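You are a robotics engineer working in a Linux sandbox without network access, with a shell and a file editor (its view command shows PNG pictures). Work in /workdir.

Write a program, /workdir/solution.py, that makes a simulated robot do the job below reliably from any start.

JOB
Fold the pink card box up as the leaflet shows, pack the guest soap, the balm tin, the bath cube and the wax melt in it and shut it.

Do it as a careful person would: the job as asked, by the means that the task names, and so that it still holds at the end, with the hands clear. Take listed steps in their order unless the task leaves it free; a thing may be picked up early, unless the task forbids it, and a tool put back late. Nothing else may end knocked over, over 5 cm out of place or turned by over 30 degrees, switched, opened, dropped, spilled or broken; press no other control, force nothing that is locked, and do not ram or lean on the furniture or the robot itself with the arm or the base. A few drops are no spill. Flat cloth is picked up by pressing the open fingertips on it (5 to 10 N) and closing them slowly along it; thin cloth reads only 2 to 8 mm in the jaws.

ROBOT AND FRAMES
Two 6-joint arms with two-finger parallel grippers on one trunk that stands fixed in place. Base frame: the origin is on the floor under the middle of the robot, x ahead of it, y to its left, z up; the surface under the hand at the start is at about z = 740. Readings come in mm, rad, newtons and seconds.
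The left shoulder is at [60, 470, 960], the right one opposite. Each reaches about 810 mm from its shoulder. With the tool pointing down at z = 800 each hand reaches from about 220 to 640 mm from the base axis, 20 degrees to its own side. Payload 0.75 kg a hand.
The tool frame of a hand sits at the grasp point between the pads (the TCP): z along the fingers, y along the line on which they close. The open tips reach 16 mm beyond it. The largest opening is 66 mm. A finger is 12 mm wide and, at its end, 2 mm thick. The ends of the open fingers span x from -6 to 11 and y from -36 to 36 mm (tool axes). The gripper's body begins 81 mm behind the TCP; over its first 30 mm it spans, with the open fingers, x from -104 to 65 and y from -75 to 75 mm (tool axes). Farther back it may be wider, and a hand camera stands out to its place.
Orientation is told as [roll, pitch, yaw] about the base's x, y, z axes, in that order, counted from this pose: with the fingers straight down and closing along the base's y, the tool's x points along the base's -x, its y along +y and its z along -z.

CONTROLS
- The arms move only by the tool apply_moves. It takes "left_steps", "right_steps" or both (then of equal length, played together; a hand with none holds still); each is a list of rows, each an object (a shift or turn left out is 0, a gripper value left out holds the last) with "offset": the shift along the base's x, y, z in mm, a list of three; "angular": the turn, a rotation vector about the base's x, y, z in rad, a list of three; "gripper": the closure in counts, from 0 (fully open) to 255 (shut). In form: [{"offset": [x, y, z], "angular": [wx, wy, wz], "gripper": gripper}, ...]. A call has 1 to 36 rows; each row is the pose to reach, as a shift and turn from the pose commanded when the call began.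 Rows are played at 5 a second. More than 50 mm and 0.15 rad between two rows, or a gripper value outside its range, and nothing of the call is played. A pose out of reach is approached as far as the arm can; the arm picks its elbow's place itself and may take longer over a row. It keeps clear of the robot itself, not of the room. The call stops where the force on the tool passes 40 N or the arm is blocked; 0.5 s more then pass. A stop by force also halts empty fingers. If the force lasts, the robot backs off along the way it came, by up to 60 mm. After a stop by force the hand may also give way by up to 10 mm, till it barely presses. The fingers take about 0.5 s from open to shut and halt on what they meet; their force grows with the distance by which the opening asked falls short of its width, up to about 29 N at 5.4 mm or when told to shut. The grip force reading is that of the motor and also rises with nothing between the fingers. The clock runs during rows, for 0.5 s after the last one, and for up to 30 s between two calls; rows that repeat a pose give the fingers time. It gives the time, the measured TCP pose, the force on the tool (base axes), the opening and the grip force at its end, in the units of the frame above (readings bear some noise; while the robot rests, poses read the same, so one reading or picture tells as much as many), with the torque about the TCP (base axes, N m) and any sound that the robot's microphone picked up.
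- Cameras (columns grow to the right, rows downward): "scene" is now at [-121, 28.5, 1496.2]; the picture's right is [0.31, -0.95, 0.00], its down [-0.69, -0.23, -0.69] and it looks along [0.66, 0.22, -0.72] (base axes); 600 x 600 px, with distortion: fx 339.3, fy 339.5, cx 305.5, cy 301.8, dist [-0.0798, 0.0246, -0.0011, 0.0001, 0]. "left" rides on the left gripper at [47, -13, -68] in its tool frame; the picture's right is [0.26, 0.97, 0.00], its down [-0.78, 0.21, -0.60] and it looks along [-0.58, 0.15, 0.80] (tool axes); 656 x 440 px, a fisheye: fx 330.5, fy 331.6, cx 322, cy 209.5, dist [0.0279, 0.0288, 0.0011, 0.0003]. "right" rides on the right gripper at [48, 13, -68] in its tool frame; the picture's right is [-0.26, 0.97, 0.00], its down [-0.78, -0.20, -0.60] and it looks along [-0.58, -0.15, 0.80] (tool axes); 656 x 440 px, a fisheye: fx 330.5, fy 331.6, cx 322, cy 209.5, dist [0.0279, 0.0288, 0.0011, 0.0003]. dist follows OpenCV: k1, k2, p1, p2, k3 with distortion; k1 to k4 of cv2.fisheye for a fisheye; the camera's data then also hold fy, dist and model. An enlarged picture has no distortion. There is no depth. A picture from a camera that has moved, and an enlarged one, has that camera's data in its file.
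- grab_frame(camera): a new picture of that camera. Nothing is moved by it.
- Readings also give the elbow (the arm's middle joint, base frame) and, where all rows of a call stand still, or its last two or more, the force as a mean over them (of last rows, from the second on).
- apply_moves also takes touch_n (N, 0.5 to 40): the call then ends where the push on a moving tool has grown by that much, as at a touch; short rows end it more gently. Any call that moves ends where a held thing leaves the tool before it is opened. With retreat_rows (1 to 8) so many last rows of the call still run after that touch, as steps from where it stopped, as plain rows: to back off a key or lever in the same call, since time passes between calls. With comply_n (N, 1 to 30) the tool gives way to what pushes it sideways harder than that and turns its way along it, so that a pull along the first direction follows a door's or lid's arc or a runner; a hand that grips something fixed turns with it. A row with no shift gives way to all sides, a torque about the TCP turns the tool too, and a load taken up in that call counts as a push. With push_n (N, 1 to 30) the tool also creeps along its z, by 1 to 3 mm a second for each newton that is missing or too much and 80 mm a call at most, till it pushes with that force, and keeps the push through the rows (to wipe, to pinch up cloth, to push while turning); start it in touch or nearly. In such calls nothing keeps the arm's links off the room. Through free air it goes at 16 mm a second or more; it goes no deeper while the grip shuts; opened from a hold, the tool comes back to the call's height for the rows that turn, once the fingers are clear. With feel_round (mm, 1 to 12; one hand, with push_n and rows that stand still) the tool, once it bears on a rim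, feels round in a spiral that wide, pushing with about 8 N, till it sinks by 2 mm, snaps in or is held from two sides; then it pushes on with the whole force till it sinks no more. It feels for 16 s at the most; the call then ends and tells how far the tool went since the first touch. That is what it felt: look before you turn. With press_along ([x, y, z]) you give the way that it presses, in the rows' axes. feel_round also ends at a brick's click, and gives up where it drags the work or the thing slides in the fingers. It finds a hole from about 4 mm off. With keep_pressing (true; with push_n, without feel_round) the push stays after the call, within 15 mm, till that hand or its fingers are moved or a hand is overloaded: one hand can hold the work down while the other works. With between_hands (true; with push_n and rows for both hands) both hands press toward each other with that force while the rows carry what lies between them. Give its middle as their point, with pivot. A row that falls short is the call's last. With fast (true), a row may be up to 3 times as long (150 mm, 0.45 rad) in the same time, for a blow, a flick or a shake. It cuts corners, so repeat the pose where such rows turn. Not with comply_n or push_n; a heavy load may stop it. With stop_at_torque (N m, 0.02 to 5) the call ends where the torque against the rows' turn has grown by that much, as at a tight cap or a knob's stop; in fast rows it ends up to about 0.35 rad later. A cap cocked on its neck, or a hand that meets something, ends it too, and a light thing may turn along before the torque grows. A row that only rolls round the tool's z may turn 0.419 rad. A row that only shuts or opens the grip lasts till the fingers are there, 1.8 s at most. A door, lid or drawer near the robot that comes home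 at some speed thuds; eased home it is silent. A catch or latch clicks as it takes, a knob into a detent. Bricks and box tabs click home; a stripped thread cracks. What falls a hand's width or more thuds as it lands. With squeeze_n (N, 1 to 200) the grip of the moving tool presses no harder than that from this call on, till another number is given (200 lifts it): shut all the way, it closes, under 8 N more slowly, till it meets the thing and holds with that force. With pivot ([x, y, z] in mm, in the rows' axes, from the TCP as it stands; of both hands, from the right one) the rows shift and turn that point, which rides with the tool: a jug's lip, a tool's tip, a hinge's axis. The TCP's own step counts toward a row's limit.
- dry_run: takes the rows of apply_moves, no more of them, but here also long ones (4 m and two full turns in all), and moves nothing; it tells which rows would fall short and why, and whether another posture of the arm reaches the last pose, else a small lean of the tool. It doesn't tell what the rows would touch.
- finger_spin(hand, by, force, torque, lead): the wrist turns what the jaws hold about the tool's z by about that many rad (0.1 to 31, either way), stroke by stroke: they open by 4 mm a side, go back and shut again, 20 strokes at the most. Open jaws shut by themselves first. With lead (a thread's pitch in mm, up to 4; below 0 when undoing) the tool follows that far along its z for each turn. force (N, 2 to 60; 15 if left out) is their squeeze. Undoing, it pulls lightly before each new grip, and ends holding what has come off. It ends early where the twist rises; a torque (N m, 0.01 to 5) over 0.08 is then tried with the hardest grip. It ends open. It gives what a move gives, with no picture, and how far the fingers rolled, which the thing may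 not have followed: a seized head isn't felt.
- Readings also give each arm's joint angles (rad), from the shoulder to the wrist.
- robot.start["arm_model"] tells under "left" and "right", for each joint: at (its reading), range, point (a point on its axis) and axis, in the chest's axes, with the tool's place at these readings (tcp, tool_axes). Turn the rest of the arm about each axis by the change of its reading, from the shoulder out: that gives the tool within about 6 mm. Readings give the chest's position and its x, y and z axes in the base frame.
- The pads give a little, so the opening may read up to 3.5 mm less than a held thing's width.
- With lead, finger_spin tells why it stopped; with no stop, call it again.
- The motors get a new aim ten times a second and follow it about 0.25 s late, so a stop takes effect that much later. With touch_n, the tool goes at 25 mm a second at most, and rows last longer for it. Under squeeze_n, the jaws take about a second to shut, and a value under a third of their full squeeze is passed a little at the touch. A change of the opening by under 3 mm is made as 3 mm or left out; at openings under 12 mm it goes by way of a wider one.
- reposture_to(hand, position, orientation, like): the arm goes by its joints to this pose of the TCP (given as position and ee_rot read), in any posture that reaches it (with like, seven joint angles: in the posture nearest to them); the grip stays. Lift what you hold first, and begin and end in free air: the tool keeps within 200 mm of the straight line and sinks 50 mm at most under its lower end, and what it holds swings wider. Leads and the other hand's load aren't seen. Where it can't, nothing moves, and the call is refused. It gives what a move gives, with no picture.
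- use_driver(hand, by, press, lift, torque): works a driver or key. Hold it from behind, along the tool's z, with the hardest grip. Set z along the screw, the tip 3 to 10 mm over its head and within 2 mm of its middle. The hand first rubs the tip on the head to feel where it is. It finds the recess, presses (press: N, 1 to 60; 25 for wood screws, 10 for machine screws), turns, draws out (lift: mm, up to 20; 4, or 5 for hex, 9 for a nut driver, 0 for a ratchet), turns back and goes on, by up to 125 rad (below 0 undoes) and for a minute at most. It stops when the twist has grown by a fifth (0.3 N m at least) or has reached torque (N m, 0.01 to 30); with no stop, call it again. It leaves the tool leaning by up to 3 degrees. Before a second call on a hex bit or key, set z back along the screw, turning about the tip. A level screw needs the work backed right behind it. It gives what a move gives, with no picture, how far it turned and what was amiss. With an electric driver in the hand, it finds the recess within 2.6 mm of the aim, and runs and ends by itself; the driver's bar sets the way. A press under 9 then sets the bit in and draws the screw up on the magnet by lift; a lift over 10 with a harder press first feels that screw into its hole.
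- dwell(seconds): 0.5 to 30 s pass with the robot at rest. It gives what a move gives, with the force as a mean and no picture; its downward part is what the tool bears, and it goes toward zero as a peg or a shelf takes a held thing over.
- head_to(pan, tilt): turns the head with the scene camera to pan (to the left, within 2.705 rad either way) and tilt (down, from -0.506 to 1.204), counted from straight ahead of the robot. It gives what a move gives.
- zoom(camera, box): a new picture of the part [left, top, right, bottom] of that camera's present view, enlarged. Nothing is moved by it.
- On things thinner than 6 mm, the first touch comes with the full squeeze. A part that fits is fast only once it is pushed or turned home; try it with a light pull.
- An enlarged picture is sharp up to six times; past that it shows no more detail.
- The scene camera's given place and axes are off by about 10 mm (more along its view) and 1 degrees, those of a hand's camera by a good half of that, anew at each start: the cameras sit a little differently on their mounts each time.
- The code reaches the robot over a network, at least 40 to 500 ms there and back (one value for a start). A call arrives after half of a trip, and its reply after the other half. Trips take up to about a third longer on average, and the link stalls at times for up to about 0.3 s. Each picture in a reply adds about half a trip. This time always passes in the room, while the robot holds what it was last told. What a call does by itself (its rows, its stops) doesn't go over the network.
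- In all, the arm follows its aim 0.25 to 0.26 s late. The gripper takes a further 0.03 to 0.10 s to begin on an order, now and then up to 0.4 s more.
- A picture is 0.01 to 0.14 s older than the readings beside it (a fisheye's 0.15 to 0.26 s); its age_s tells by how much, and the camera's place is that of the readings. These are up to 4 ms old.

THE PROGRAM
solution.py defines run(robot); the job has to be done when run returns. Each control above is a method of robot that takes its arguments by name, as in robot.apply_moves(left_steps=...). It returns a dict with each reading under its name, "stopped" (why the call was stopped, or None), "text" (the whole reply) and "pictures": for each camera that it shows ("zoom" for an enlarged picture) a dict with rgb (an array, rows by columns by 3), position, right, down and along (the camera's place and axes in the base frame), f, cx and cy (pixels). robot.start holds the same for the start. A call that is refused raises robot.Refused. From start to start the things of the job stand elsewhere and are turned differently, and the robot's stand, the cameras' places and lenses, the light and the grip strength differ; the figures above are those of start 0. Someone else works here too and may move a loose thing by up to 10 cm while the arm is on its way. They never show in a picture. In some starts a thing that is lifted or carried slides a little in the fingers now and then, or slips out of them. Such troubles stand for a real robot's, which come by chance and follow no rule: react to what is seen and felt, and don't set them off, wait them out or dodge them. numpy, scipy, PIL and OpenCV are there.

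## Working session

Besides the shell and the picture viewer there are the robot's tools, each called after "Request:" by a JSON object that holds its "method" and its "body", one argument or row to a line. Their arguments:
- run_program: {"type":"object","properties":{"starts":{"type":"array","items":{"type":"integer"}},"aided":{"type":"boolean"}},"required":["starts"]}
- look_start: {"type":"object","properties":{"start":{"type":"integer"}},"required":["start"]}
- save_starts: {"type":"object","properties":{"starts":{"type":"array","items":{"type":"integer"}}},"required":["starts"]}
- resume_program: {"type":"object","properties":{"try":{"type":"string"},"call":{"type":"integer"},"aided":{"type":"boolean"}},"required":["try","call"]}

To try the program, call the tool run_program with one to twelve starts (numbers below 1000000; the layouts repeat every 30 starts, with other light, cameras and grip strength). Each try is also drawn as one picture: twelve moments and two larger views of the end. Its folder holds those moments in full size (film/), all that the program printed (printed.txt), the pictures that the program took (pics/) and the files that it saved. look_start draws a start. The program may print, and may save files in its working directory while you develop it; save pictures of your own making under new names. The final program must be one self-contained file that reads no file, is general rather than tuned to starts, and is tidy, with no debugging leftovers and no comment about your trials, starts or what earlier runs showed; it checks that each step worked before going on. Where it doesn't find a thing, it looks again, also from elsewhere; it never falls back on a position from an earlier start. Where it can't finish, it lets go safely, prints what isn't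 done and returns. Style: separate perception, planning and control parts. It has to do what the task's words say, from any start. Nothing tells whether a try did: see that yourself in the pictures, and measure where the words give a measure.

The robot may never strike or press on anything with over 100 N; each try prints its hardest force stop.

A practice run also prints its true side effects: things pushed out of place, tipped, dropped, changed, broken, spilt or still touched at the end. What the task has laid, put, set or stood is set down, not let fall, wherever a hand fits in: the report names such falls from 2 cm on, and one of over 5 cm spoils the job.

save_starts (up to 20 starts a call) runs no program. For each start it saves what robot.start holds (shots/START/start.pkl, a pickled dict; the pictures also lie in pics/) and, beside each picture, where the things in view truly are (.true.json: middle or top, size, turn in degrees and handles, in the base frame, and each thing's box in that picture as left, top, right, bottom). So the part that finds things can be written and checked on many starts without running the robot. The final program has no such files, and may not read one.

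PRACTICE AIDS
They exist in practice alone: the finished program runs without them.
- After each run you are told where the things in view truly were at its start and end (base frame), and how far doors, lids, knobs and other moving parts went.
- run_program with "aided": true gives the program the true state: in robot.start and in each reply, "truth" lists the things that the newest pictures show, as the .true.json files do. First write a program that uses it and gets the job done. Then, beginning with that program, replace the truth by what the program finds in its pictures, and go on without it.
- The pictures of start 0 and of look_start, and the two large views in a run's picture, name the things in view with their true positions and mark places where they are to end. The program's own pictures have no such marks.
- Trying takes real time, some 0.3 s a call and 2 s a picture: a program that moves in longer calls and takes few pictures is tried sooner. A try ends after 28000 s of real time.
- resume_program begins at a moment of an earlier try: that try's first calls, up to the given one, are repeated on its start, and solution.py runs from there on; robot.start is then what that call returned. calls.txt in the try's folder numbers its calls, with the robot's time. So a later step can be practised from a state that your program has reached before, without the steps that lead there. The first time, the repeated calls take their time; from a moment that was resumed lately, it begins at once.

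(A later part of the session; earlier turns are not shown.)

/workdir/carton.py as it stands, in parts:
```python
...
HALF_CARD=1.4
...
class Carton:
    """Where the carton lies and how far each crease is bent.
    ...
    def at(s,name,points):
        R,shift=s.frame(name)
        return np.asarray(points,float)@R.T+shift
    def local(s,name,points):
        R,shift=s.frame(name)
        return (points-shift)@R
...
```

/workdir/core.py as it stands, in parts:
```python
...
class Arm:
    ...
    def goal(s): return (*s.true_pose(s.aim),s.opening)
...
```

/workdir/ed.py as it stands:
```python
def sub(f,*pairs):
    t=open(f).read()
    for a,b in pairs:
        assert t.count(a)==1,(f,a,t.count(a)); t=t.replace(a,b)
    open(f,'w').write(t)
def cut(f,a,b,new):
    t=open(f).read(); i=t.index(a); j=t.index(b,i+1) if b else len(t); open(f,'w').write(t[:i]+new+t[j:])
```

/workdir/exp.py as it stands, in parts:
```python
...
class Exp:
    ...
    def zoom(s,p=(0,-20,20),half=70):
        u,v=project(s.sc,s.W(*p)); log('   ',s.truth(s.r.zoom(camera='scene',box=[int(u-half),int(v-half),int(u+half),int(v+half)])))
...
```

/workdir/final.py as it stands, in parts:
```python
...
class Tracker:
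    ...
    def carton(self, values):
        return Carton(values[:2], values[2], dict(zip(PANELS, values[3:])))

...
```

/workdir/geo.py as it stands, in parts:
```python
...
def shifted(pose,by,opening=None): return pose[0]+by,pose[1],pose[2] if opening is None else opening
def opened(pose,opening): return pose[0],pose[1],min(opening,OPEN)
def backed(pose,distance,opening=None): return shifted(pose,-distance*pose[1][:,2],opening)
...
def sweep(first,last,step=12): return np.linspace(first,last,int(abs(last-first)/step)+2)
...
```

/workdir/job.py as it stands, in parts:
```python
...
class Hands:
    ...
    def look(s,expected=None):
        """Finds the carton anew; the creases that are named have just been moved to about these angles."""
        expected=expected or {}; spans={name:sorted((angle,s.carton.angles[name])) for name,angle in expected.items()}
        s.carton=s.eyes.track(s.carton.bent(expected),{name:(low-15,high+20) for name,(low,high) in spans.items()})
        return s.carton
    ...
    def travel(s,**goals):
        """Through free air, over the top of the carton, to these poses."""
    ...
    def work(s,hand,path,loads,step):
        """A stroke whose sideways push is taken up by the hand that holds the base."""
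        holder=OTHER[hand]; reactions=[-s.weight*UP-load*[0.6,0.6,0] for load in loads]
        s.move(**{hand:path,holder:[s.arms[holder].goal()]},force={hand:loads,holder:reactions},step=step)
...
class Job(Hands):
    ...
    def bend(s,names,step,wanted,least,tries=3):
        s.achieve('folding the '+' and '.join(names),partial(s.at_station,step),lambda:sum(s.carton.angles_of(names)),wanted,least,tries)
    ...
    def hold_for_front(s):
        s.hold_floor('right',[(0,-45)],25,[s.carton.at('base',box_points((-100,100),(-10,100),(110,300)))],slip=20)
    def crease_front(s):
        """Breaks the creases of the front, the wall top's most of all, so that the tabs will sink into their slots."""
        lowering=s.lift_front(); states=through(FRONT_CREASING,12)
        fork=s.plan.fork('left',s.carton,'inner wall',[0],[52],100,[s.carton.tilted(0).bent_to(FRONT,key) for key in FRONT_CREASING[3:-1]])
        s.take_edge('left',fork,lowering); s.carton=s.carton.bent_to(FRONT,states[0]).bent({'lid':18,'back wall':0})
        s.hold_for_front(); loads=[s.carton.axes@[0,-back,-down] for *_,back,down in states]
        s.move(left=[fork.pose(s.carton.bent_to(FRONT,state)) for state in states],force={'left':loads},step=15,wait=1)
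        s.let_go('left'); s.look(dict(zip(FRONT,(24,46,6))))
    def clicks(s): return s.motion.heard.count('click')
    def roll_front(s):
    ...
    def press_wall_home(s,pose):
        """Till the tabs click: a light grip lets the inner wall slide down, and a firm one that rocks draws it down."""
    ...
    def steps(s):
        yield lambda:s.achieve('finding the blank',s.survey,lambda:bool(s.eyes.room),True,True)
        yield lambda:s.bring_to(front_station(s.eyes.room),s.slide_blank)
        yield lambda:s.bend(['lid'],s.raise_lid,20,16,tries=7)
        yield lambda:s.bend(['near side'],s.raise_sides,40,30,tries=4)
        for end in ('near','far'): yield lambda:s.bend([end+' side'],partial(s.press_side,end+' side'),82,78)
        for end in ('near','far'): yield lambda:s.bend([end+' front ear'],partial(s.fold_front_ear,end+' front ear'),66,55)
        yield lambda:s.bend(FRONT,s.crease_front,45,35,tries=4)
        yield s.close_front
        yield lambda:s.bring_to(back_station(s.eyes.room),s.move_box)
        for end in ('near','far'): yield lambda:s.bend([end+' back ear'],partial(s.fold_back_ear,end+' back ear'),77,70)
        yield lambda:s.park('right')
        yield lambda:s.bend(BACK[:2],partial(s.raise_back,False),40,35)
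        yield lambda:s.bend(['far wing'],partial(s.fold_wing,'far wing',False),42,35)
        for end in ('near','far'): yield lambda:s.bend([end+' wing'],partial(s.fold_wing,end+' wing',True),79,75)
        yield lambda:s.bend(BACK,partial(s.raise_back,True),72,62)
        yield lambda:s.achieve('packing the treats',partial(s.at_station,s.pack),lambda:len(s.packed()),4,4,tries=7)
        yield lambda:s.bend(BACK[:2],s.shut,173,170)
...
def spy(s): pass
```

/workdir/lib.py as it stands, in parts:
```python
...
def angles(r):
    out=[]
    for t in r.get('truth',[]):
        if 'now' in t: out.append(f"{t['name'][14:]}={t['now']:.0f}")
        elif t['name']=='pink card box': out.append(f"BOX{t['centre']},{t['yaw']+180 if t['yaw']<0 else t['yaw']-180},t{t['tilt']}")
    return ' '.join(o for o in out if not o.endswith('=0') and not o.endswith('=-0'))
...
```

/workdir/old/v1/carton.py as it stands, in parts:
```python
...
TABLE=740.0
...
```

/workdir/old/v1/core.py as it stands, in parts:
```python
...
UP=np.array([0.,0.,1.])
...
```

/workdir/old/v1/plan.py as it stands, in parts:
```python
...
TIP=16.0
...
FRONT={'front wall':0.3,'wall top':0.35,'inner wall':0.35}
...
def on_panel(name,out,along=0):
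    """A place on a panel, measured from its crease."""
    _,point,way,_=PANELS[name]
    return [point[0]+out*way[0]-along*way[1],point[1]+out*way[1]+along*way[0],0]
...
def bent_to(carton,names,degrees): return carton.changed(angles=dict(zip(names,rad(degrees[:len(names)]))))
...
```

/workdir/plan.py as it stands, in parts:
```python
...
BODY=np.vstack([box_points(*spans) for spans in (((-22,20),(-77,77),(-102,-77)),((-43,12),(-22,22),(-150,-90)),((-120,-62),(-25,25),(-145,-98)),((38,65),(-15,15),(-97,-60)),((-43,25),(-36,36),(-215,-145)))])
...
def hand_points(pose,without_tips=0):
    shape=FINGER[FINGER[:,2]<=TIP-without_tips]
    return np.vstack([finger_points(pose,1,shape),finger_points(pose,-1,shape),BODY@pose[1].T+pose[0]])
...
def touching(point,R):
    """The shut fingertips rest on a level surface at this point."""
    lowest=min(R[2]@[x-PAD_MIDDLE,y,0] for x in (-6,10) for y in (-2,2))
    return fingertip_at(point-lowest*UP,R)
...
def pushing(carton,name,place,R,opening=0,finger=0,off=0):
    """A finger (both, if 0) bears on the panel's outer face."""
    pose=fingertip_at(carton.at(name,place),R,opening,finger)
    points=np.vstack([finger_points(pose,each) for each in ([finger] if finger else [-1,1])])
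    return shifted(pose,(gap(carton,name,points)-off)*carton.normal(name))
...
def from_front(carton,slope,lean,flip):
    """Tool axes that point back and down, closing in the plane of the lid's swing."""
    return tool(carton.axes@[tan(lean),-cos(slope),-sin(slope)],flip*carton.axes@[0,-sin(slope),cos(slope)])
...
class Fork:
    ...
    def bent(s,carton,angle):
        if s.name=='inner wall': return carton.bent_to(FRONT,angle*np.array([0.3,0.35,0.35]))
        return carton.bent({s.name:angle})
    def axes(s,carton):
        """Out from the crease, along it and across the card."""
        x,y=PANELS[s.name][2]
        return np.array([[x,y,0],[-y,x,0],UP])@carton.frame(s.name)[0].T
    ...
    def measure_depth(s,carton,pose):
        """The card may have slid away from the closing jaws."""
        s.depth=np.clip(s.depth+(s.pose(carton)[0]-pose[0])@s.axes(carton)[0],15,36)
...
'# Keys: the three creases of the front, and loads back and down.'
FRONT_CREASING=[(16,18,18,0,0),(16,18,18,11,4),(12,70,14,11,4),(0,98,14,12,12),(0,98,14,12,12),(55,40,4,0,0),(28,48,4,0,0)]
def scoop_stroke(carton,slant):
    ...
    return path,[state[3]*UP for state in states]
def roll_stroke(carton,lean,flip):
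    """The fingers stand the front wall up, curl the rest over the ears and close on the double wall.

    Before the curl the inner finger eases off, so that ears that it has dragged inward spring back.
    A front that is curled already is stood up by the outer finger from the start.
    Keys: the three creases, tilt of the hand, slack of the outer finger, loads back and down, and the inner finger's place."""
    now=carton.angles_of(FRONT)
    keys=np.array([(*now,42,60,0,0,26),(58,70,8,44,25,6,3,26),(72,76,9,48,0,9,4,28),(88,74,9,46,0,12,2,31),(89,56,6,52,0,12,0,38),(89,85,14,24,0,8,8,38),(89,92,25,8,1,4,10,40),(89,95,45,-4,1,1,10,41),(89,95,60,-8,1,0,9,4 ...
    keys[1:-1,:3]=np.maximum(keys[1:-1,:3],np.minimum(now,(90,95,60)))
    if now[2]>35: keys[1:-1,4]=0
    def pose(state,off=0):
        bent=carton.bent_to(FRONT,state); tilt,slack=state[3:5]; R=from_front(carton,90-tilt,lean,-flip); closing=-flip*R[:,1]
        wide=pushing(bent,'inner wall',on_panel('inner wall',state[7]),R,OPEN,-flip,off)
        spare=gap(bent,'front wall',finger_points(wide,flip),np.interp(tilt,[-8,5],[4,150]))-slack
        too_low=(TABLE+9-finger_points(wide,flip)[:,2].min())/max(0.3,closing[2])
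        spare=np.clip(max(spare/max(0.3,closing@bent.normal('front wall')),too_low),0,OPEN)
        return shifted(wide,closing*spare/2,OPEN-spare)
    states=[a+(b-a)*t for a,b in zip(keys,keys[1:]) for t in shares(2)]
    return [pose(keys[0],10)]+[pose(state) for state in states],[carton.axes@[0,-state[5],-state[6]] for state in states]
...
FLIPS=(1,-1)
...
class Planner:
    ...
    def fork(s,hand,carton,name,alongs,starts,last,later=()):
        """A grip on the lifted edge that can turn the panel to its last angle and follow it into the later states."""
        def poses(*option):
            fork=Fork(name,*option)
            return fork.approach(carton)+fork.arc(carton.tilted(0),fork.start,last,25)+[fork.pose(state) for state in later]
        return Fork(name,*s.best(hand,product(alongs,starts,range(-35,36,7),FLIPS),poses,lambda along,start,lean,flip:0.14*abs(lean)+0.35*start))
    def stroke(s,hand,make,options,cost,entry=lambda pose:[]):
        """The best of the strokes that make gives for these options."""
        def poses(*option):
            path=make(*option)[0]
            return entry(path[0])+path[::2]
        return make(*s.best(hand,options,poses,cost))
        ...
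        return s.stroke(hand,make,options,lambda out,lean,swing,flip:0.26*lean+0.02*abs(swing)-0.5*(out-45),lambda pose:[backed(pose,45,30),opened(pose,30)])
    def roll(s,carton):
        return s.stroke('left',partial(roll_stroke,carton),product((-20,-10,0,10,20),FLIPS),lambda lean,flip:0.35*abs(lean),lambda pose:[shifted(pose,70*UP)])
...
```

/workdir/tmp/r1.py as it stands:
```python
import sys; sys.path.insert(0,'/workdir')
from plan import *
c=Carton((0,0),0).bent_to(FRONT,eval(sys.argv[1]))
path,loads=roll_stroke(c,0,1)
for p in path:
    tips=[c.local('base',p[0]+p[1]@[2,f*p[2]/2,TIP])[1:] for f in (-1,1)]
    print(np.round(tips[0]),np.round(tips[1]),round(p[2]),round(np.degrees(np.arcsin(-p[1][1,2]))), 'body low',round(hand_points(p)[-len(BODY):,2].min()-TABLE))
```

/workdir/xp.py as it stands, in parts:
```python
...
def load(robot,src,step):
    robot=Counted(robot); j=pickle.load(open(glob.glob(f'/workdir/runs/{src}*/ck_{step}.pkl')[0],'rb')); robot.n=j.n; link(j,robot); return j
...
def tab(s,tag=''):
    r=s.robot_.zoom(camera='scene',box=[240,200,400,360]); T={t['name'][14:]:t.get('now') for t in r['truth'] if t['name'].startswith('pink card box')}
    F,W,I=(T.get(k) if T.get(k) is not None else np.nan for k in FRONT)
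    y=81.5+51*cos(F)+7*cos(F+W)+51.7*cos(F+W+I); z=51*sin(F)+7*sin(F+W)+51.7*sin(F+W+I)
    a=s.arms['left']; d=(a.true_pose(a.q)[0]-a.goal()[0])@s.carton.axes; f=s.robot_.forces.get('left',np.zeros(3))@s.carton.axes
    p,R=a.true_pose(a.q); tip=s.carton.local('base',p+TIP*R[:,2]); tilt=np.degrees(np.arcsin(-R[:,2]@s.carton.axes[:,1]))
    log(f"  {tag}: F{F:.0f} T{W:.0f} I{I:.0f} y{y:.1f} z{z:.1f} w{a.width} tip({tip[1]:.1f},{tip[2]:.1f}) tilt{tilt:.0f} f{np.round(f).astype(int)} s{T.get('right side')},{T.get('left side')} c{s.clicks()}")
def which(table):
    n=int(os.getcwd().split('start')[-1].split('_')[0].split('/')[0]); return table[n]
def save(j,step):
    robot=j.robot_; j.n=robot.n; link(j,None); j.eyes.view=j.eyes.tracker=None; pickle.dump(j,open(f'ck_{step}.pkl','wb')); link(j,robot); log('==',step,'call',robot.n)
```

```bash
cd /workdir; cat runs/094_start40/log.txt | cut -c1-150
```

```text
  plan right (0, 0, 0, 0) margin 30
    144 (391,-43,32.5) tilt=5 L=6 ERR d(1.7,0.5,-0.1)  
  plan left (0, 52, -14, -1) margin 30
    grip left 3.0 lag 2.9
  plan right (0, 30, 30, 0) margin 21
    151 (396,-49,33.0) tilt=-0 F=14 T=17 I=17 L=16  
  held 25.8: F16 T12 I18 y172.7 z54.2 w2.8 tip(153.2,33.3) tilt37 f[ 0 -6 -7] s83.8,83.8 c0
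  (45, 14, 14, 3, -3): F51 T8 I13 y133.8 z94.6 w2.0 tip(125.1,67.1) tilt18 f[ 0 10 -2] s82.3,82.2 c0
  (55, 14, 14, 3, -3): F60 T8 I12 y117.8 z101.8 w2.0 tip(113.4,73.6) tilt8 f[-1 10 -4] s82.4,82.2 c0
  (16, 40, 14, 11, 4): F36 T14 I19 y146.0 z83.3 w2.0 tip(134.9,57.0) tilt21 f[ 0  8 14] s82.4,82.2 c0
  (12, 70, 14, 11, 4): F18 T61 I19 y124.6 z73.6 w2.2 tip(128.0,45.1) tilt-5 f[ 0 21  7] s82.4,82.2 c0
  (0, 98, 14, 12, 12): F-0 T98 I16 y110.9 z54.2 w2.2 tip(122.1,27.9) tilt-20 f[-1 20 10] s82.4,82.2 c0
  (55, 40, 4, 0, 0): F46 T49 I6 y106.4 z94.4 w2.0 tip(111.8,66.3) tilt-10 f[  1 -15  -4] s82.3,82.2 c0
  (30, 48, 4, 0, 0): F27 T48 I6 y135.7 z81.3 w2.0 tip(131.5,53.1) tilt7 f[  0 -10  -5] s82.4,82.2 c0
    168 (396,-49,33.1) F=20 T=54 I=6  
  rest: F18 T48 I7 y147.2 z72.1 w22.0 tip(137.3,98.2) tilt8 f[-1  2 -6] s82.4,82.2 c0
== 9 call 169
```

```bash
cd /workdir; python3 tmp/r1.py 18,48,7; cat > ex1.py <<'E'
from xp import *
def run(robot):
    s=load(robot,which({40:'094_start40'}),9); s.motion.heard=''
    roll(s)
def roll(s):
    move=s.motion.persist; arm=s.arms['left']
    s.hold_for_front(); (ready,*path),loads=s.plan.roll(s.carton); holder=[s.arms['right'].goal()]
    s.travel(left=ready)
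    for stage,weight in enumerate([18]*7+[14,10]):
        part=slice(2*stage,2*stage+2); p=path[part][-1]
        move(left=path[part],right=holder,force={'left':loads[part],'right':-weight*UP},step=12); tab(s,f'k{stage} want {s.carton.local("base",p[0]+TIP*p[1][:,2])[1:]} {p[2]:.0f}')
    move(left=[opened(path[-1],arm.width+3),opened(path[-1],0)],force={'left':loads[-1]},wait=2); tab(s,'closed')
    if arm.width>20: return
    s.press_wall_home(shifted(path[-1],1.5*s.carton.axes[:,1],0)); tab(s,'end')
E
```

```text
[153.  43.] [191.   9.] 51 42 body low 45
[117.  64.] [165.  19.] 66 43 body low 59
[86. 68.] [129.  27.] 59 44 body low 62
[76. 67.] [111.  31.] 50 46 body low 59
[66. 64.] [94. 34.] 42 48 body low 55
[56. 63.] [88. 28.] 47 47 body low 54
[46. 59.] [84. 21.] 54 46 body low 51
[44. 66.] [83. 21.] 60 49 body low 48
[44. 74.] [83. 23.] 64 52 body low 47
[39. 61.] [83. 26.] 57 38 body low 71
[38. 48.] [83. 27.] 50 24 body low 93
[38. 41.] [84. 28.] 48 16 body low 104
[39. 35.] [84. 28.] 46 8 body low 106
[42. 27.] [84. 26.] 42 2 body low 103
[47. 20.] [84. 23.] 37 -4 body low 98
[52. 17.] [86. 21.] 34 -6 body low 94
[56. 14.] [86. 18.] 30 -8 body low 91
[65. 13.] [82. 15.] 18 -8 body low 88
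[73. 13.] [78. 14.] 5 -8 body low 88
```

Request:
{"method": "resume_program", "body": {
  "try": "094_start40",
  "call": 169,
  "aided": true
}}

```text
start 40: the program ran to its end; ended at 448 s after 41 calls; force stops 1, the hardest at 46 N; side effects: jeans basket was pushed out of place; treat box back is still touched; picture: runs/095_start40/film.png
truly, at the start (base frame, mm): pink card box middle [436.0, -37.0, 741.0], turned 176.0 degrees; guest soap middle [401.0, 294.0, 757.0], turned -95.0 degrees; pink card box inside top [436.0, -39.0, 743.0], turned 176.0 degrees; balm tin middle [465.0, 262.0, 755.0], turned -99.0 degrees; bath cube middle [534.0, 281.0, 758.0], turned -106.0 degrees; wax melt middle [599.0, 251.0, 755.0], turned -93.0 degrees; treat tray middle [497.0, 263.0, 745.0], turned -99.0 degrees; pink card box right side middle [314.0, -28.0, 741.0], turned to -0.0 degrees (shut 90.0, open 0.0); pink card box right back ear middle [307.0, -135.0, 741.0], turned to 0.0 degrees (shut 90.0, open 0.0); pink card box back wall middle [428.0, -144.0, 741.0], turned to -0.0 degrees (shut 90.0, open 0.0); pink card box right front ear middle [322.0, 79.0, 741.0], turned to -0.0 degrees (shut 90.0, open 0.0); pink card box inner wall middle [448.0, 127.0, 741.0], turned to -0.0 degrees (shut 90.0, open 0.0); pink card box right lid wing middle [309.0, -241.0, 741.0], turned to 0.0 degrees (shut 90.0, open 0.0); pink card box front wall middle [444.0, 70.0, 741.0], turned to -0.0 degrees (shut 90.0, open 0.0); pink card box lid middle [421.0, -246.0, 741.0], turned to 0.0 degrees (shut 90.0, open 0.0); pink card box wall top middle [446.0, 99.0, 741.0], turned to -0.0 degrees (shut 90.0, open 0.0)
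truly, at the end (base frame, mm): pink card box middle [367.0, -4.0, 741.0], turned -143.0 degrees; guest soap middle [401.0, 294.0, 757.0], turned -95.0 degrees; pink card box inside top [368.0, -5.0, 743.0], turned -143.0 degrees; balm tin middle [465.0, 262.0, 755.0], turned -99.0 degrees; bath cube middle [534.0, 281.0, 758.0], turned -106.0 degrees; wax melt middle [599.0, 251.0, 755.0], turned -93.0 degrees; pink card box back wall middle [432.0, -90.0, 741.0], turned to -0.0 degrees (shut 90.0, open 0.0); pink card box inner wall middle [311.0, 70.0, 805.0], turned to 32.6 degrees (shut 90.0, open 0.0); pink card box lid middle [491.0, -168.0, 764.0], turned to 16.9 degrees (shut 90.0, open 0.0); pink card box wall top middle [299.0, 85.0, 785.0], turned to 52.7 degrees (shut 90.0, open 0.0); pink card box right back ear middle [335.0, -154.0, 765.0], turned to -37.7 degrees (shut 90.0, open 0.0); pink card box front wall middle [308.0, 73.0, 762.0], turned to 52.2 degrees (shut 90.0, open 0.0); pink card box left front ear middle [373.0, 103.0, 769.0], turned to 83.6 degrees (shut 90.0, open 0.0); pink card box left side middle [446.0, 56.0, 767.0], turned to 85.1 degrees (shut 90.0, open 0.0); pink card box right front ear middle [262.0, 19.0, 769.0], turned to 83.8 degrees (shut 90.0, open 0.0); pink card box left back ear middle [520.0, -15.0, 765.0], turned to -35.3 degrees (shut 90.0, open 0.0)
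truly, parts that move: pink card box right side turns from 90 (shut) to 0 (open) degrees: -0 at the start, -0 to 91.5 on the way, 85.3 at the end; pink card box right back ear turns from 90 (shut) to 0 (open) degrees: 0 at the start, -38.1 to 0 on the way, -37.7 at the end; pink card box back wall turns from 90 (shut) to 0 (open) degrees: -0 at the start, -2.5 to 0.9 on the way, -0 at the end; pink card box right front ear turns from 90 (shut) to 0 (open) degrees: -0 at the start, -0 to 150.8 on the way, 83.8 at the end; pink card box inner wall turns from 90 (shut) to 0 (open) degrees: -0 at the start, -0 to 66 on the way, 32.6 at the end; pink card box right lid wing turns from 90 (shut) to 0 (open) degrees: 0 at the start, 0 to 0 on the way, 0 at the end; pink card box front wall turns from 90 (shut) to 0 (open) degrees: -0 at the start, -0.1 to 96 on the way, 52.2 at the end; pink card box lid turns from 90 (shut) to 0 (open) degrees: 0 at the start, 0 to 22.2 on the way, 16.9 at the end
```

```bash
cd /workdir; cat runs/095_start40/log.txt | cut -c1-150; python3 -c "
from PIL import Image
import glob
f=sorted(glob.glob('runs/095_start40/pics/*zoom.png'),key=lambda p:int(p.split('/')[-1].split('_')[0]))[-11:]
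W=Image.new('RGB',(1200,900))
for i,k in enumerate(f): W.paste(Image.open(k).resize((300,300),Image.LANCZOS),(i%4*300,i//4*300))
W.save('tmp/a.png')"
```

```text
  plan left (-20, 1) margin 1
  k0 want [109.   48.4] 59: F37 T87 I14 y80.9 z71.6 w59.8 tip(107.6,49.8) tilt41 f[-1 10  4] s82.4,82.2 c0
  k1 want [80.7 50.1] 43: F79 T50 I8 y49.2 z90.6 w41.2 tip(71.4,67.0) tilt46 f[ 0 10 15] s82.2,81.9 c0
  F176l=36
  k2 want [65.4 40.7] 56: F96 T47 I8 y25.2 z79.8 w54.8 tip(50.9,72.9) tilt46 f[ 0 25 26] s81.8,81.5 c0
  k3 want [64.6 50.5] 65: F94 T47 I8 y27.3 z81.2 w64.5 tip(51.3,78.8) tilt51 f[0 2 8] s81.9,81.3 c0
  k4 want [60.6 38.7] 51: F95 T52 I8 y23.9 z76.0 w52.8 tip(44.9,64.1) tilt26 f[ 0 14 22] s82.1,81.5 c0
  k5 want [61.2 32.4] 47: F93 T65 I15 y21.2 z60.1 w46.0 tip(48.0,56.6) tilt11 f[ 0 12 22] s82.3,82.1 c0
  k6 want [65.4 22.2] 38: F93 T53 I37 y21.8 z52.7 w42.0 tip(47.7,55.4) tilt1 f[-1 13 27] s83.4,83.4 c0
  k7 want [70.7 16.4] 32: F92 T56 I35 y22.0 z51.5 w38.0 tip(48.0,55.7) tilt-2 f[-1  9 29] s84.3,84.3 c0
  F188l=32
  k8 want [75.9 12.5] 6: F91 T84 I10 y21.9 z46.1 w7.0 tip(57.8,53.4) tilt-3 f[  3 -17  27] s91.3,91.0 c0
  closed: F91 T86 I9 y22.1 z45.7 w0.0 tip(60.6,53.4) tilt-3 f[ 1  0 27] s91.5,90.7 c0
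  text: stopped in row 3 (left hand): the force on the tool passed its limit at 46 N (the readings are from after the stop); the commanded pose is now
    width 0.0 
    width 0.0 
    width 0.0 
    width 0.0 
  end: F52 T53 I33 y72.8 z82.0 w40.0 tip(72.9,82.6) tilt-6 f[ 0  2 -5] sNone,85.1 c0
```

View /workdir/tmp/a.png

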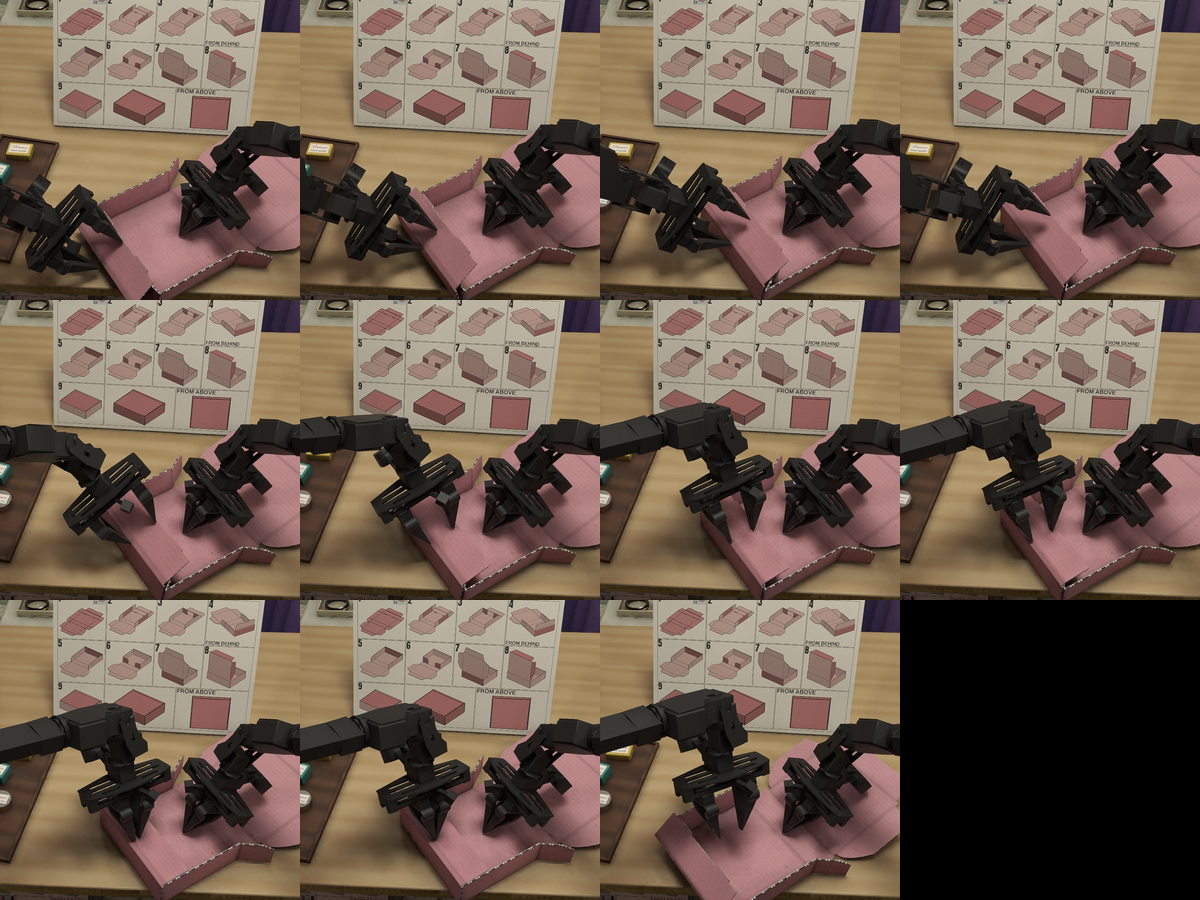

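```bash
cd /workdir; python3 - <<'E'
from ed import *
sub('plan.py',
("FRONT_CREASING=[(16,18,18,0,0),(16,18,18,11,4),(12,70,14,11,4),(0,98,14,12,12),(0,98,14,12,12),(55,40,4,0,0),(28,48,4,0,0)]",
 "FRONT_CREASING=[(16,18,18,0,0),(50,14,14,3,-3),(16,40,14,11,4),(12,70,14,11,4),(0,98,14,12,12),(0,98,14,12,12),(58,45,4,3,-2),(58,45,4,3,-2),(28,48,4,0,0)]"),
("def roll_stroke(","""def stand_stroke(carton,lean,flip):
    \"\"\"The shut fingertips slide along the table under the front wall and stand it up against the ears.\"\"\"
    R=from_front(carton,42,lean,flip); angles=sweep(42,90)
    low=[touching(carton.at('base',[20,ahead,-HALF_CARD]),R) for ahead in (150,128)]
    arc=[pushing(carton.bent({'front wall':angle}),'front wall',on_panel('front wall',50-angle/7,-20),R) for angle in angles]
    return low+arc,[carton.axes@[0,-back,-down] for back,down in [(0,2),(2,2)]+[(4+angle/10,0) for angle in angles]]
def roll_stroke("""),
("    def roll(s,carton):","""    def stand(s,carton):
        return s.stroke('left',partial(stand_stroke,carton),product((-20,-10,0,10,20),FLIPS),lambda lean,flip:0.35*abs(lean),lambda pose:[backed(pose,35)])
    def roll(s,carton):"""))
sub('job.py',
("for key in FRONT_CREASING[3:-1]])","for key in FRONT_CREASING[1:-1]])"),
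("s.hold_for_front(); loads=[s.carton.axes@[0,-back,-down] for *_,back,down in states]","s.hold_for_front(); fork.measure_depth(s.carton,s.arms['left'].goal())\n        loads=[s.carton.axes@[0,-back,-down] for *_,back,down in states]"),
("(24,46,6))))\n","""(20,48,6))))
    def stand_front(s):
        s.hold_for_front(); path,loads=s.plan.stand(s.carton)
        s.travel(left=backed(path[0],35)); s.work('left',path+path[-1:],loads+loads[-1:],12); spy(s)
        s.work('left',[path[2],backed(path[2],35)],[0*UP],20); s.look(dict(zip(FRONT,(46,48,6))))
"""),
("        yield s.close_front\n","        yield lambda:s.bend(FRONT[:1],s.stand_front,36,25)\n        yield s.close_front\n"))
E
python3 -c "
from plan import *
c=Carton((0,0),0).bent_to(FRONT,(18,48,7))
for p,l in zip(*stand_stroke(c,0,1)): print(c.local('base',p[0]+p[1]@[2,0,TIP]).round(),l.round(),round(hand_points(p)[-len(BODY):,2].min()-TABLE))
"; python3 tmp/r1.py 46,48,7 | head -8
sed -i 's/^    roll(s)/    s.stand_front(); tab(s,"stood"); save(s,10); roll(s)/' ex1.py; sed -i "s/^    s=load/    job.spy=lambda s:tab(s,'spy'); s=load/" ex1.py
```

```text
[ 20. 150.   0.] [ 0.  0. -2.] 6
[ 20. 128.   0.] [ 0. -2. -2.] 6
[ 20. 118.  25.] [ 0. -8.  0.] 32
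[ 20. 112.  30.] [ 0. -9.  0.] 37
[ 20. 104.  34.] [  0. -10.   0.] 41
[20. 98. 37.] [  0. -11.   0.] 43
[20. 91. 37.] [  0. -12.   0.] 44
[20. 84. 37.] [  0. -13.   0.] 44
[124.  72.] [173.  27.] 66 42 body low 69
[100.  71.] [148.  26.] 66 43 body low 65
[86. 68.] [129.  27.] 59 44 body low 62
[76. 67.] [111.  31.] 50 46 body low 59
[66. 64.] [94. 34.] 42 48 body low 55
[56. 63.] [88. 28.] 47 47 body low 54
[46. 59.] [84. 21.] 54 46 body low 51
[44. 66.] [83. 21.] 60 49 body low 48
```

Request:
{"method": "resume_program", "body": {
  "try": "094_start40",
  "call": 169,
  "aided": true
}}

```text
start 40: the program crashed; ended at 402 s after 3 calls; force stops 1, the hardest at 40 N; side effects: jeans basket was pushed out of place; treat box is still touched; picture: runs/096_start40/film.png
truly, at the start (base frame, mm): pink card box middle [436.0, -37.0, 741.0], turned 176.0 degrees; guest soap middle [401.0, 294.0, 757.0], turned -95.0 degrees; pink card box inside top [436.0, -39.0, 743.0], turned 176.0 degrees; balm tin middle [465.0, 262.0, 755.0], turned -99.0 degrees; bath cube middle [534.0, 281.0, 758.0], turned -106.0 degrees; wax melt middle [599.0, 251.0, 755.0], turned -93.0 degrees; treat tray middle [497.0, 263.0, 745.0], turned -99.0 degrees; pink card box right side middle [314.0, -28.0, 741.0], turned to -0.0 degrees (shut 90.0, open 0.0); pink card box right back ear middle [307.0, -135.0, 741.0], turned to 0.0 degrees (shut 90.0, open 0.0); pink card box back wall middle [428.0, -144.0, 741.0], turned to -0.0 degrees (shut 90.0, open 0.0); pink card box right front ear middle [322.0, 79.0, 741.0], turned to -0.0 degrees (shut 90.0, open 0.0); pink card box inner wall middle [448.0, 127.0, 741.0], turned to -0.0 degrees (shut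 90.0, open 0.0); pink card box right lid wing middle [309.0, -241.0, 741.0], turned to 0.0 degrees (shut 90.0, open 0.0); pink card box front wall middle [444.0, 70.0, 741.0], turned to -0.0 degrees (shut 90.0, open 0.0); pink card box lid middle [421.0, -246.0, 741.0], turned to 0.0 degrees (shut 90.0, open 0.0); pink card box wall top middle [446.0, 99.0, 741.0], turned to -0.0 degrees (shut 90.0, open 0.0)
truly, at the end (base frame, mm): pink card box middle [395.0, -44.0, 741.0], turned -146.0 degrees; guest soap middle [401.0, 294.0, 757.0], turned -95.0 degrees; pink card box inside top [396.0, -45.0, 743.0], turned -146.0 degrees; balm tin middle [465.0, 262.0, 755.0], turned -99.0 degrees; bath cube middle [534.0, 281.0, 758.0], turned -106.0 degrees; wax melt middle [599.0, 251.0, 755.0], turned -93.0 degrees; pink card box wall top middle [322.0, 65.0, 761.0], turned to 48.5 degrees (shut 90.0, open 0.0); pink card box inner wall middle [317.0, 72.0, 788.0], turned to 6.7 degrees (shut 90.0, open 0.0); pink card box back wall middle [454.0, -133.0, 741.0], turned to 0.0 degrees (shut 90.0, open 0.0); pink card box front wall middle [336.0, 44.0, 750.0], turned to 18.4 degrees (shut 90.0, open 0.0); pink card box left front ear middle [407.0, 66.0, 771.0], turned to 77.4 degrees (shut 90.0, open 0.0); pink card box right side middle [312.0, -99.0, 767.0], turned to 82.4 degrees (shut 90.0, open 0.0); pink card box left side middle [478.0, 12.0, 767.0], turned to 82.2 degrees (shut 90.0, open 0.0); pink card box right front ear middle [288.0, -14.0, 771.0], turned to 78.1 degrees (shut 90.0, open 0.0); pink card box right back ear middle [353.0, -193.0, 764.0], turned to -37.8 degrees (shut 90.0, open 0.0); pink card box left back ear middle [548.0, -63.0, 764.0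], turned to -36.9 degrees (shut 90.0, open 0.0)
truly, parts that move: pink card box right side turns from 90 (shut) to 0 (open) degrees: -0 at the start, -0 to 82.4 on the way, 82.4 at the end; pink card box right back ear turns from 90 (shut) to 0 (open) degrees: 0 at the start, -37.8 to 0 on the way, -37.8 at the end; pink card box back wall turns from 90 (shut) to 0 (open) degrees: -0 at the start, -0 to 0.1 on the way, 0 at the end; pink card box right front ear turns from 90 (shut) to 0 (open) degrees: -0 at the start, -0 to 78.2 on the way, 78.1 at the end; pink card box inner wall turns from 90 (shut) to 0 (open) degrees: -0 at the start, -0 to 6.7 on the way, 6.7 at the end; pink card box right lid wing turns from 90 (shut) to 0 (open) degrees: 0 at the start, 0 to 0 on the way, 0 at the end; pink card box front wall turns from 90 (shut) to 0 (open) degrees: -0 at the start, -0 to 18.4 on the way, 18.4 at the end; pink card box lid turns from 90 (shut) to 0 (open) degrees: 0 at the start, 0 to 0 on the way, 0 at the end
Traceback (most recent call last):
  File "/workdir/ex1.py", line 4, in run
    s.stand_front(); tab(s,"stood"); save(s,10); roll(s)
    ~~~~~~~~~~~~~^^
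  File "/workdir/job.py", line 184, in stand_front
    s.travel(left=backed(path[0],35)); s.work('left',path+path[-1:],loads+loads[-1:],12); spy(s)
                                       ~~~~~~^^^^^^^^^^^^^^^^^^^^^^^^^^^^^^^^^^^^^^^^^^^
  File "/workdir/job.py", line 42, in work
    s.move(**{hand:path,holder:[s.arms[holder].goal()]},force={hand:loads,holder:reactions},step=step)
    ~~~~~~^^^^^^^^^^^^^^^^^^^^^^^^^^^^^^^^^^^^^^^^^^^^^^^^^^^^^^^^^^^^^^^^^^^^^^^^^^^^^^^^^^^^^^^^^^^^
  File "/workdir/core.py", line 118, in move
    s.play({hand:track+track[-1:]*wait for hand,track in tracks.items()},**options)
    ~~~~~~^^^^^^^^^^^^^^^^^^^^^^^^^^^^^^^^^^^^^^^^^^^^^^^^^^^^^^^^^^^^^^^^^^^^^^^^^
  File "/workdir/core.py", line 151, in play
    raise OutOfReach('a pose was out of reach') if short else Setback(reply['stopped'])
geo.Setback: stopped in row 5 (left hand): the force on the tool passed its limit at 40 N (the readings are from after the stop); the commanded pose is now the measured one
```

```bash
cd /workdir; cat runs/096_start40/log.txt | cut -c1-150; python3 -c "
from PIL import Image
import glob
f=sorted(glob.glob('runs/096_start40/film/*.png')); im=Image.open(f[-1]); im.crop((200,130,400,290)).resize((800,640),Image.LANCZOS).save('tmp/a.png')"
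```

```text
  plan left (0, -1) margin 7
  text: stopped in row 5 (left hand): the force on the tool passed its limit at 40 N (the readings are from after the stop); the commanded pose is now
```

View /workdir/tmp/a.png

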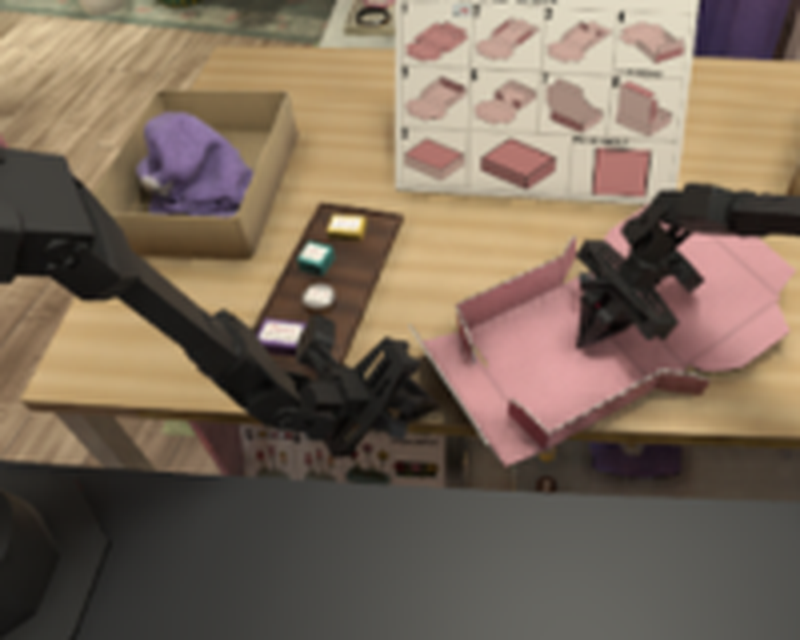

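```bash
cd /workdir; python3 - <<'E'
from ed import *
cut('plan.py',"def stand_stroke(","def roll_stroke(",'''def stand_stroke(carton,lean,flip):
    """The shut fingertips get under the front wall's upper edge and stand the wall up against the ears."""
    R=from_front(carton,52,lean,flip); angles=sweep(max(carton.angles['front wall'],16),90,10)
    def pose(angle):
        out=51-np.interp(angle,[18,60],[9,15])*cos(73-angle)
        return pushing(carton.bent({'front wall':angle}),'front wall',on_panel('front wall',out,-20),R)
    path=[pose(angle) for angle in angles]
    return [shifted(path[0],14*carton.axes[:,1]),*path],[0*UP]+[np.interp(angle,[angles[0],50,90],[0,-9,-13])*carton.axes[:,1] for angle in angles]
''')
sub('job.py',("[path[2],backed(path[2],35)]","[path[-6],backed(path[-6],35)]"))
E
python3 -c "
from plan import *
c=Carton((0,0),0).bent_to(FRONT,(18,48,7))
for p,l in zip(*stand_stroke(c,0,1)): print(c.local('base',p[0]+p[1]@[2,0,TIP]).round(),l.round(),round(hand_points(p)[:,2].min()-TABLE),round(hand_points(p)[-len(BODY):,2].min()-TABLE))
"; sed -i 's/s.work(.left.,\[path\[-6\],backed(path\[-6\],35)\]/back=path[len(path)\/\/3]; s.work('"'left'"',[back,backed(back,35)]/' job.py; grep -n -A3 "def stand_front" job.py
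```

```text
[ 20. 142.   4.] [0. 0. 0.] 4 31
[ 20. 128.   4.] [0. 0. 0.] 4 31
[ 20. 126.  10.] [-0. -3. -0.] 10 37
[ 20. 121.  16.] [-0. -5. -0.] 17 44
[ 20. 116.  21.] [-0. -8. -0.] 22 49
[ 20. 110.  26.] [-0. -9. -0.] 26 53
[ 20. 103.  30.] [ -0. -10.  -0.] 30 57
[20. 96. 33.] [ -0. -11.  -0.] 33 60
[20. 90. 35.] [ -0. -12.  -0.] 35 62
[20. 84. 37.] [ -0. -13.  -0.] 37 64
182:    def stand_front(s):
183-        s.hold_for_front(); path,loads=s.plan.stand(s.carton)
184-        s.travel(left=backed(path[0],35)); s.work('left',path+path[-1:],loads+loads[-1:],12); spy(s)
185-        back=path[len(path)//3]; s.work('left',[back,backed(back,35)],[0*UP],20); s.look(dict(zip(FRONT,(46,48,6))))
```

Request:
{"method": "resume_program", "body": {
  "try": "094_start40",
  "call": 169,
  "aided": true
}}

```text
start 40: the program ran to its end; ended at 431 s after 35 calls; force stops 0; side effects: jeans basket was pushed out of place; treat box is still touched; picture: runs/097_start40/film.png
truly, at the start (base frame, mm): pink card box middle [436.0, -37.0, 741.0], turned 176.0 degrees; guest soap middle [401.0, 294.0, 757.0], turned -95.0 degrees; pink card box inside top [436.0, -39.0, 743.0], turned 176.0 degrees; balm tin middle [465.0, 262.0, 755.0], turned -99.0 degrees; bath cube middle [534.0, 281.0, 758.0], turned -106.0 degrees; wax melt middle [599.0, 251.0, 755.0], turned -93.0 degrees; treat tray middle [497.0, 263.0, 745.0], turned -99.0 degrees; pink card box right side middle [314.0, -28.0, 741.0], turned to -0.0 degrees (shut 90.0, open 0.0); pink card box right back ear middle [307.0, -135.0, 741.0], turned to 0.0 degrees (shut 90.0, open 0.0); pink card box back wall middle [428.0, -144.0, 741.0], turned to -0.0 degrees (shut 90.0, open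 0.0); pink card box right front ear middle [322.0, 79.0, 741.0], turned to -0.0 degrees (shut 90.0, open 0.0); pink card box inner wall middle [448.0, 127.0, 741.0], turned to -0.0 degrees (shut 90.0, open 0.0); pink card box right lid wing middle [309.0, -241.0, 741.0], turned to 0.0 degrees (shut 90.0, open 0.0); pink card box front wall middle [444.0, 70.0, 741.0], turned to -0.0 degrees (shut 90.0, open 0.0); pink card box lid middle [421.0, -246.0, 741.0], turned to 0.0 degrees (shut 90.0, open 0.0); pink card box wall top middle [446.0, 99.0, 741.0], turned to -0.0 degrees (shut 90.0, open 0.0)
truly, at the end (base frame, mm): pink card box middle [397.0, -45.0, 741.0], turned -146.0 degrees; guest soap middle [401.0, 294.0, 757.0], turned -95.0 degrees; pink card box inside top [398.0, -46.0, 743.0], turned -146.0 degrees; balm tin middle [465.0, 262.0, 755.0], turned -99.0 degrees; bath cube middle [534.0, 281.0, 758.0], turned -106.0 degrees; wax melt middle [599.0, 251.0, 755.0], turned -93.0 degrees; pink card box wall top middle [354.0, 21.0, 793.0], turned to 81.2 degrees (shut 90.0, open 0.0); pink card box inner wall middle [356.0, 17.0, 768.0], turned to 97.9 degrees (shut 90.0, open 0.0); pink card box front wall middle [352.0, 23.0, 767.0], turned to 89.5 degrees (shut 90.0, open 0.0); pink card box back wall middle [457.0, -134.0, 741.0], turned to 0.1 degrees (shut 90.0, open 0.0); pink card box right front ear middle [297.0, -17.0, 767.0], turned to 89.6 degrees (shut 90.0, open 0.0); pink card box right side middle [317.0, -99.0, 767.0], turned to 89.1 degrees (shut 90.0, open 0.0); pink card box left side middle [478.0, 9.0, 767.0], turned to 89.1 degrees (shut 90.0, open 0.0); pink card box right back ear middle [358.0, -192.0, 767.0], turned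 to -37.7 degrees (shut 90.0, open 0.0); pink card box left back ear middle [548.0, -66.0, 767.0], turned to -36.8 degrees (shut 90.0, open 0.0); pink card box lid middle [512.0, -216.0, 763.0], turned to 16.0 degrees (shut 90.0, open 0.0)
truly, parts that move: pink card box right side turns from 90 (shut) to 0 (open) degrees: -0 at the start, -0 to 90 on the way, 89.1 at the end; pink card box right back ear turns from 90 (shut) to 0 (open) degrees: 0 at the start, -37.8 to 0 on the way, -37.7 at the end; pink card box back wall turns from 90 (shut) to 0 (open) degrees: -0 at the start, -0 to 0.1 on the way, 0.1 at the end; pink card box right front ear turns from 90 (shut) to 0 (open) degrees: -0 at the start, -0 to 104.7 on the way, 89.6 at the end; pink card box inner wall turns from 90 (shut) to 0 (open) degrees: -0 at the start, -0 to 109.9 on the way, 97.9 at the end; pink card box right lid wing turns from 90 (shut) to 0 (open) degrees: 0 at the start, 0 to 0 on the way, 0 at the end; pink card box front wall turns from 90 (shut) to 0 (open) degrees: -0 at the start, -0 to 92 on the way, 89.5 at the end; pink card box lid turns from 90 (shut) to 0 (open) degrees: 0 at the start, 0 to 16 on the way, 16 at the end
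```

```bash
cd /workdir; cat runs/097_start40/log.txt | cut -c1-150
```

```text
  plan left (-20, -1) margin 30
  spy: F92 T47 I8 y31.4 z84.2 w0.0 tip(82.4,40.4) tilt36 f[-2 20  4] s82.4,82.3 c0
    175 (397,-50,32.9) F=46 I=-1 ERR T+6 I-9 
  stood: F45 T47 I8 y108.4 z94.2 w0.0 tip(142.5,40.9) tilt36 f[ 1 -7 -7] s82.4,82.2 c0
== 10 call 176
  plan left (-20, 1) margin -0
  k0 want [109.   48.4] 59: F66 T58 I8 y62.8 z90.4 w59.8 tip(108.1,48.6) tilt41 f[-1  8  4] s82.3,82.1 c0
  k1 want [80.7 50.1] 43: F81 T64 I10 y37.5 z77.1 w42.5 tip(78.1,51.5) tilt45 f[-1  9  6] s82.3,82.1 c0
  k2 want [65.4 40.7] 56: F91 T57 I12 y25.6 z72.0 w56.2 tip(62.4,47.3) tilt44 f[-2 21 11] s82.7,82.7 c0
  k3 want [64.6 50.5] 65: F91 T50 I8 y30.6 z81.8 w65.8 tip(61.7,52.3) tilt48 f[ 1 -5 -8] s82.7,82.7 c0
  k4 want [60.6 38.7] 51: F91 T56 I40 y23.5 z47.9 w52.0 tip(57.9,40.7) tilt23 f[-1 16  9] s84.1,84.1 c0
  k5 want [61.2 32.4] 47: F87 T85 I42 y34.3 z22.8 w49.0 tip(62.4,25.7) tilt8 f[-1 12  4] s88.5,88.5 c0
  k6 want [65.4 22.2] 38: F88 T88 I60 y47.7 z8.3 w36.5 tip(66.9,16.0) tilt-4 f[-1 12  5] s89.2,89.2 c0
  k7 want [70.7 16.4] 32: F89 T97 I63 y56.5 z2.3 w32.0 tip(72.0,10.7) tilt-8 f[-1 14  5] s90.0,90.0 c0
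  k8 want [75.9 12.5] 6: F90 T72 I99 y66.7 z2.0 w17.5 tip(75.2,11.7) tilt-7 f[  2 -13   0] s89.4,89.4 c0
  closed: F90 T70 I110 y74.9 z1.6 w10.0 tip(78.3,12.3) tilt-8 f[2 2 2] s89.1,89.1 c0
  text: heard: click, click
    width 10.2 heard: click, click
  spy: F90 T82 I99 y74.9 z0.3 w10.2 tip(78.9,3.5) tilt-7 f[ 0  5 17] s89.1,89.1 c2
  end: F90 T81 I98 y73.8 z0.4 w40.2 tip(78.4,68.6) tilt-8 f[ 1  0 -5] s89.1,89.1 c2
```

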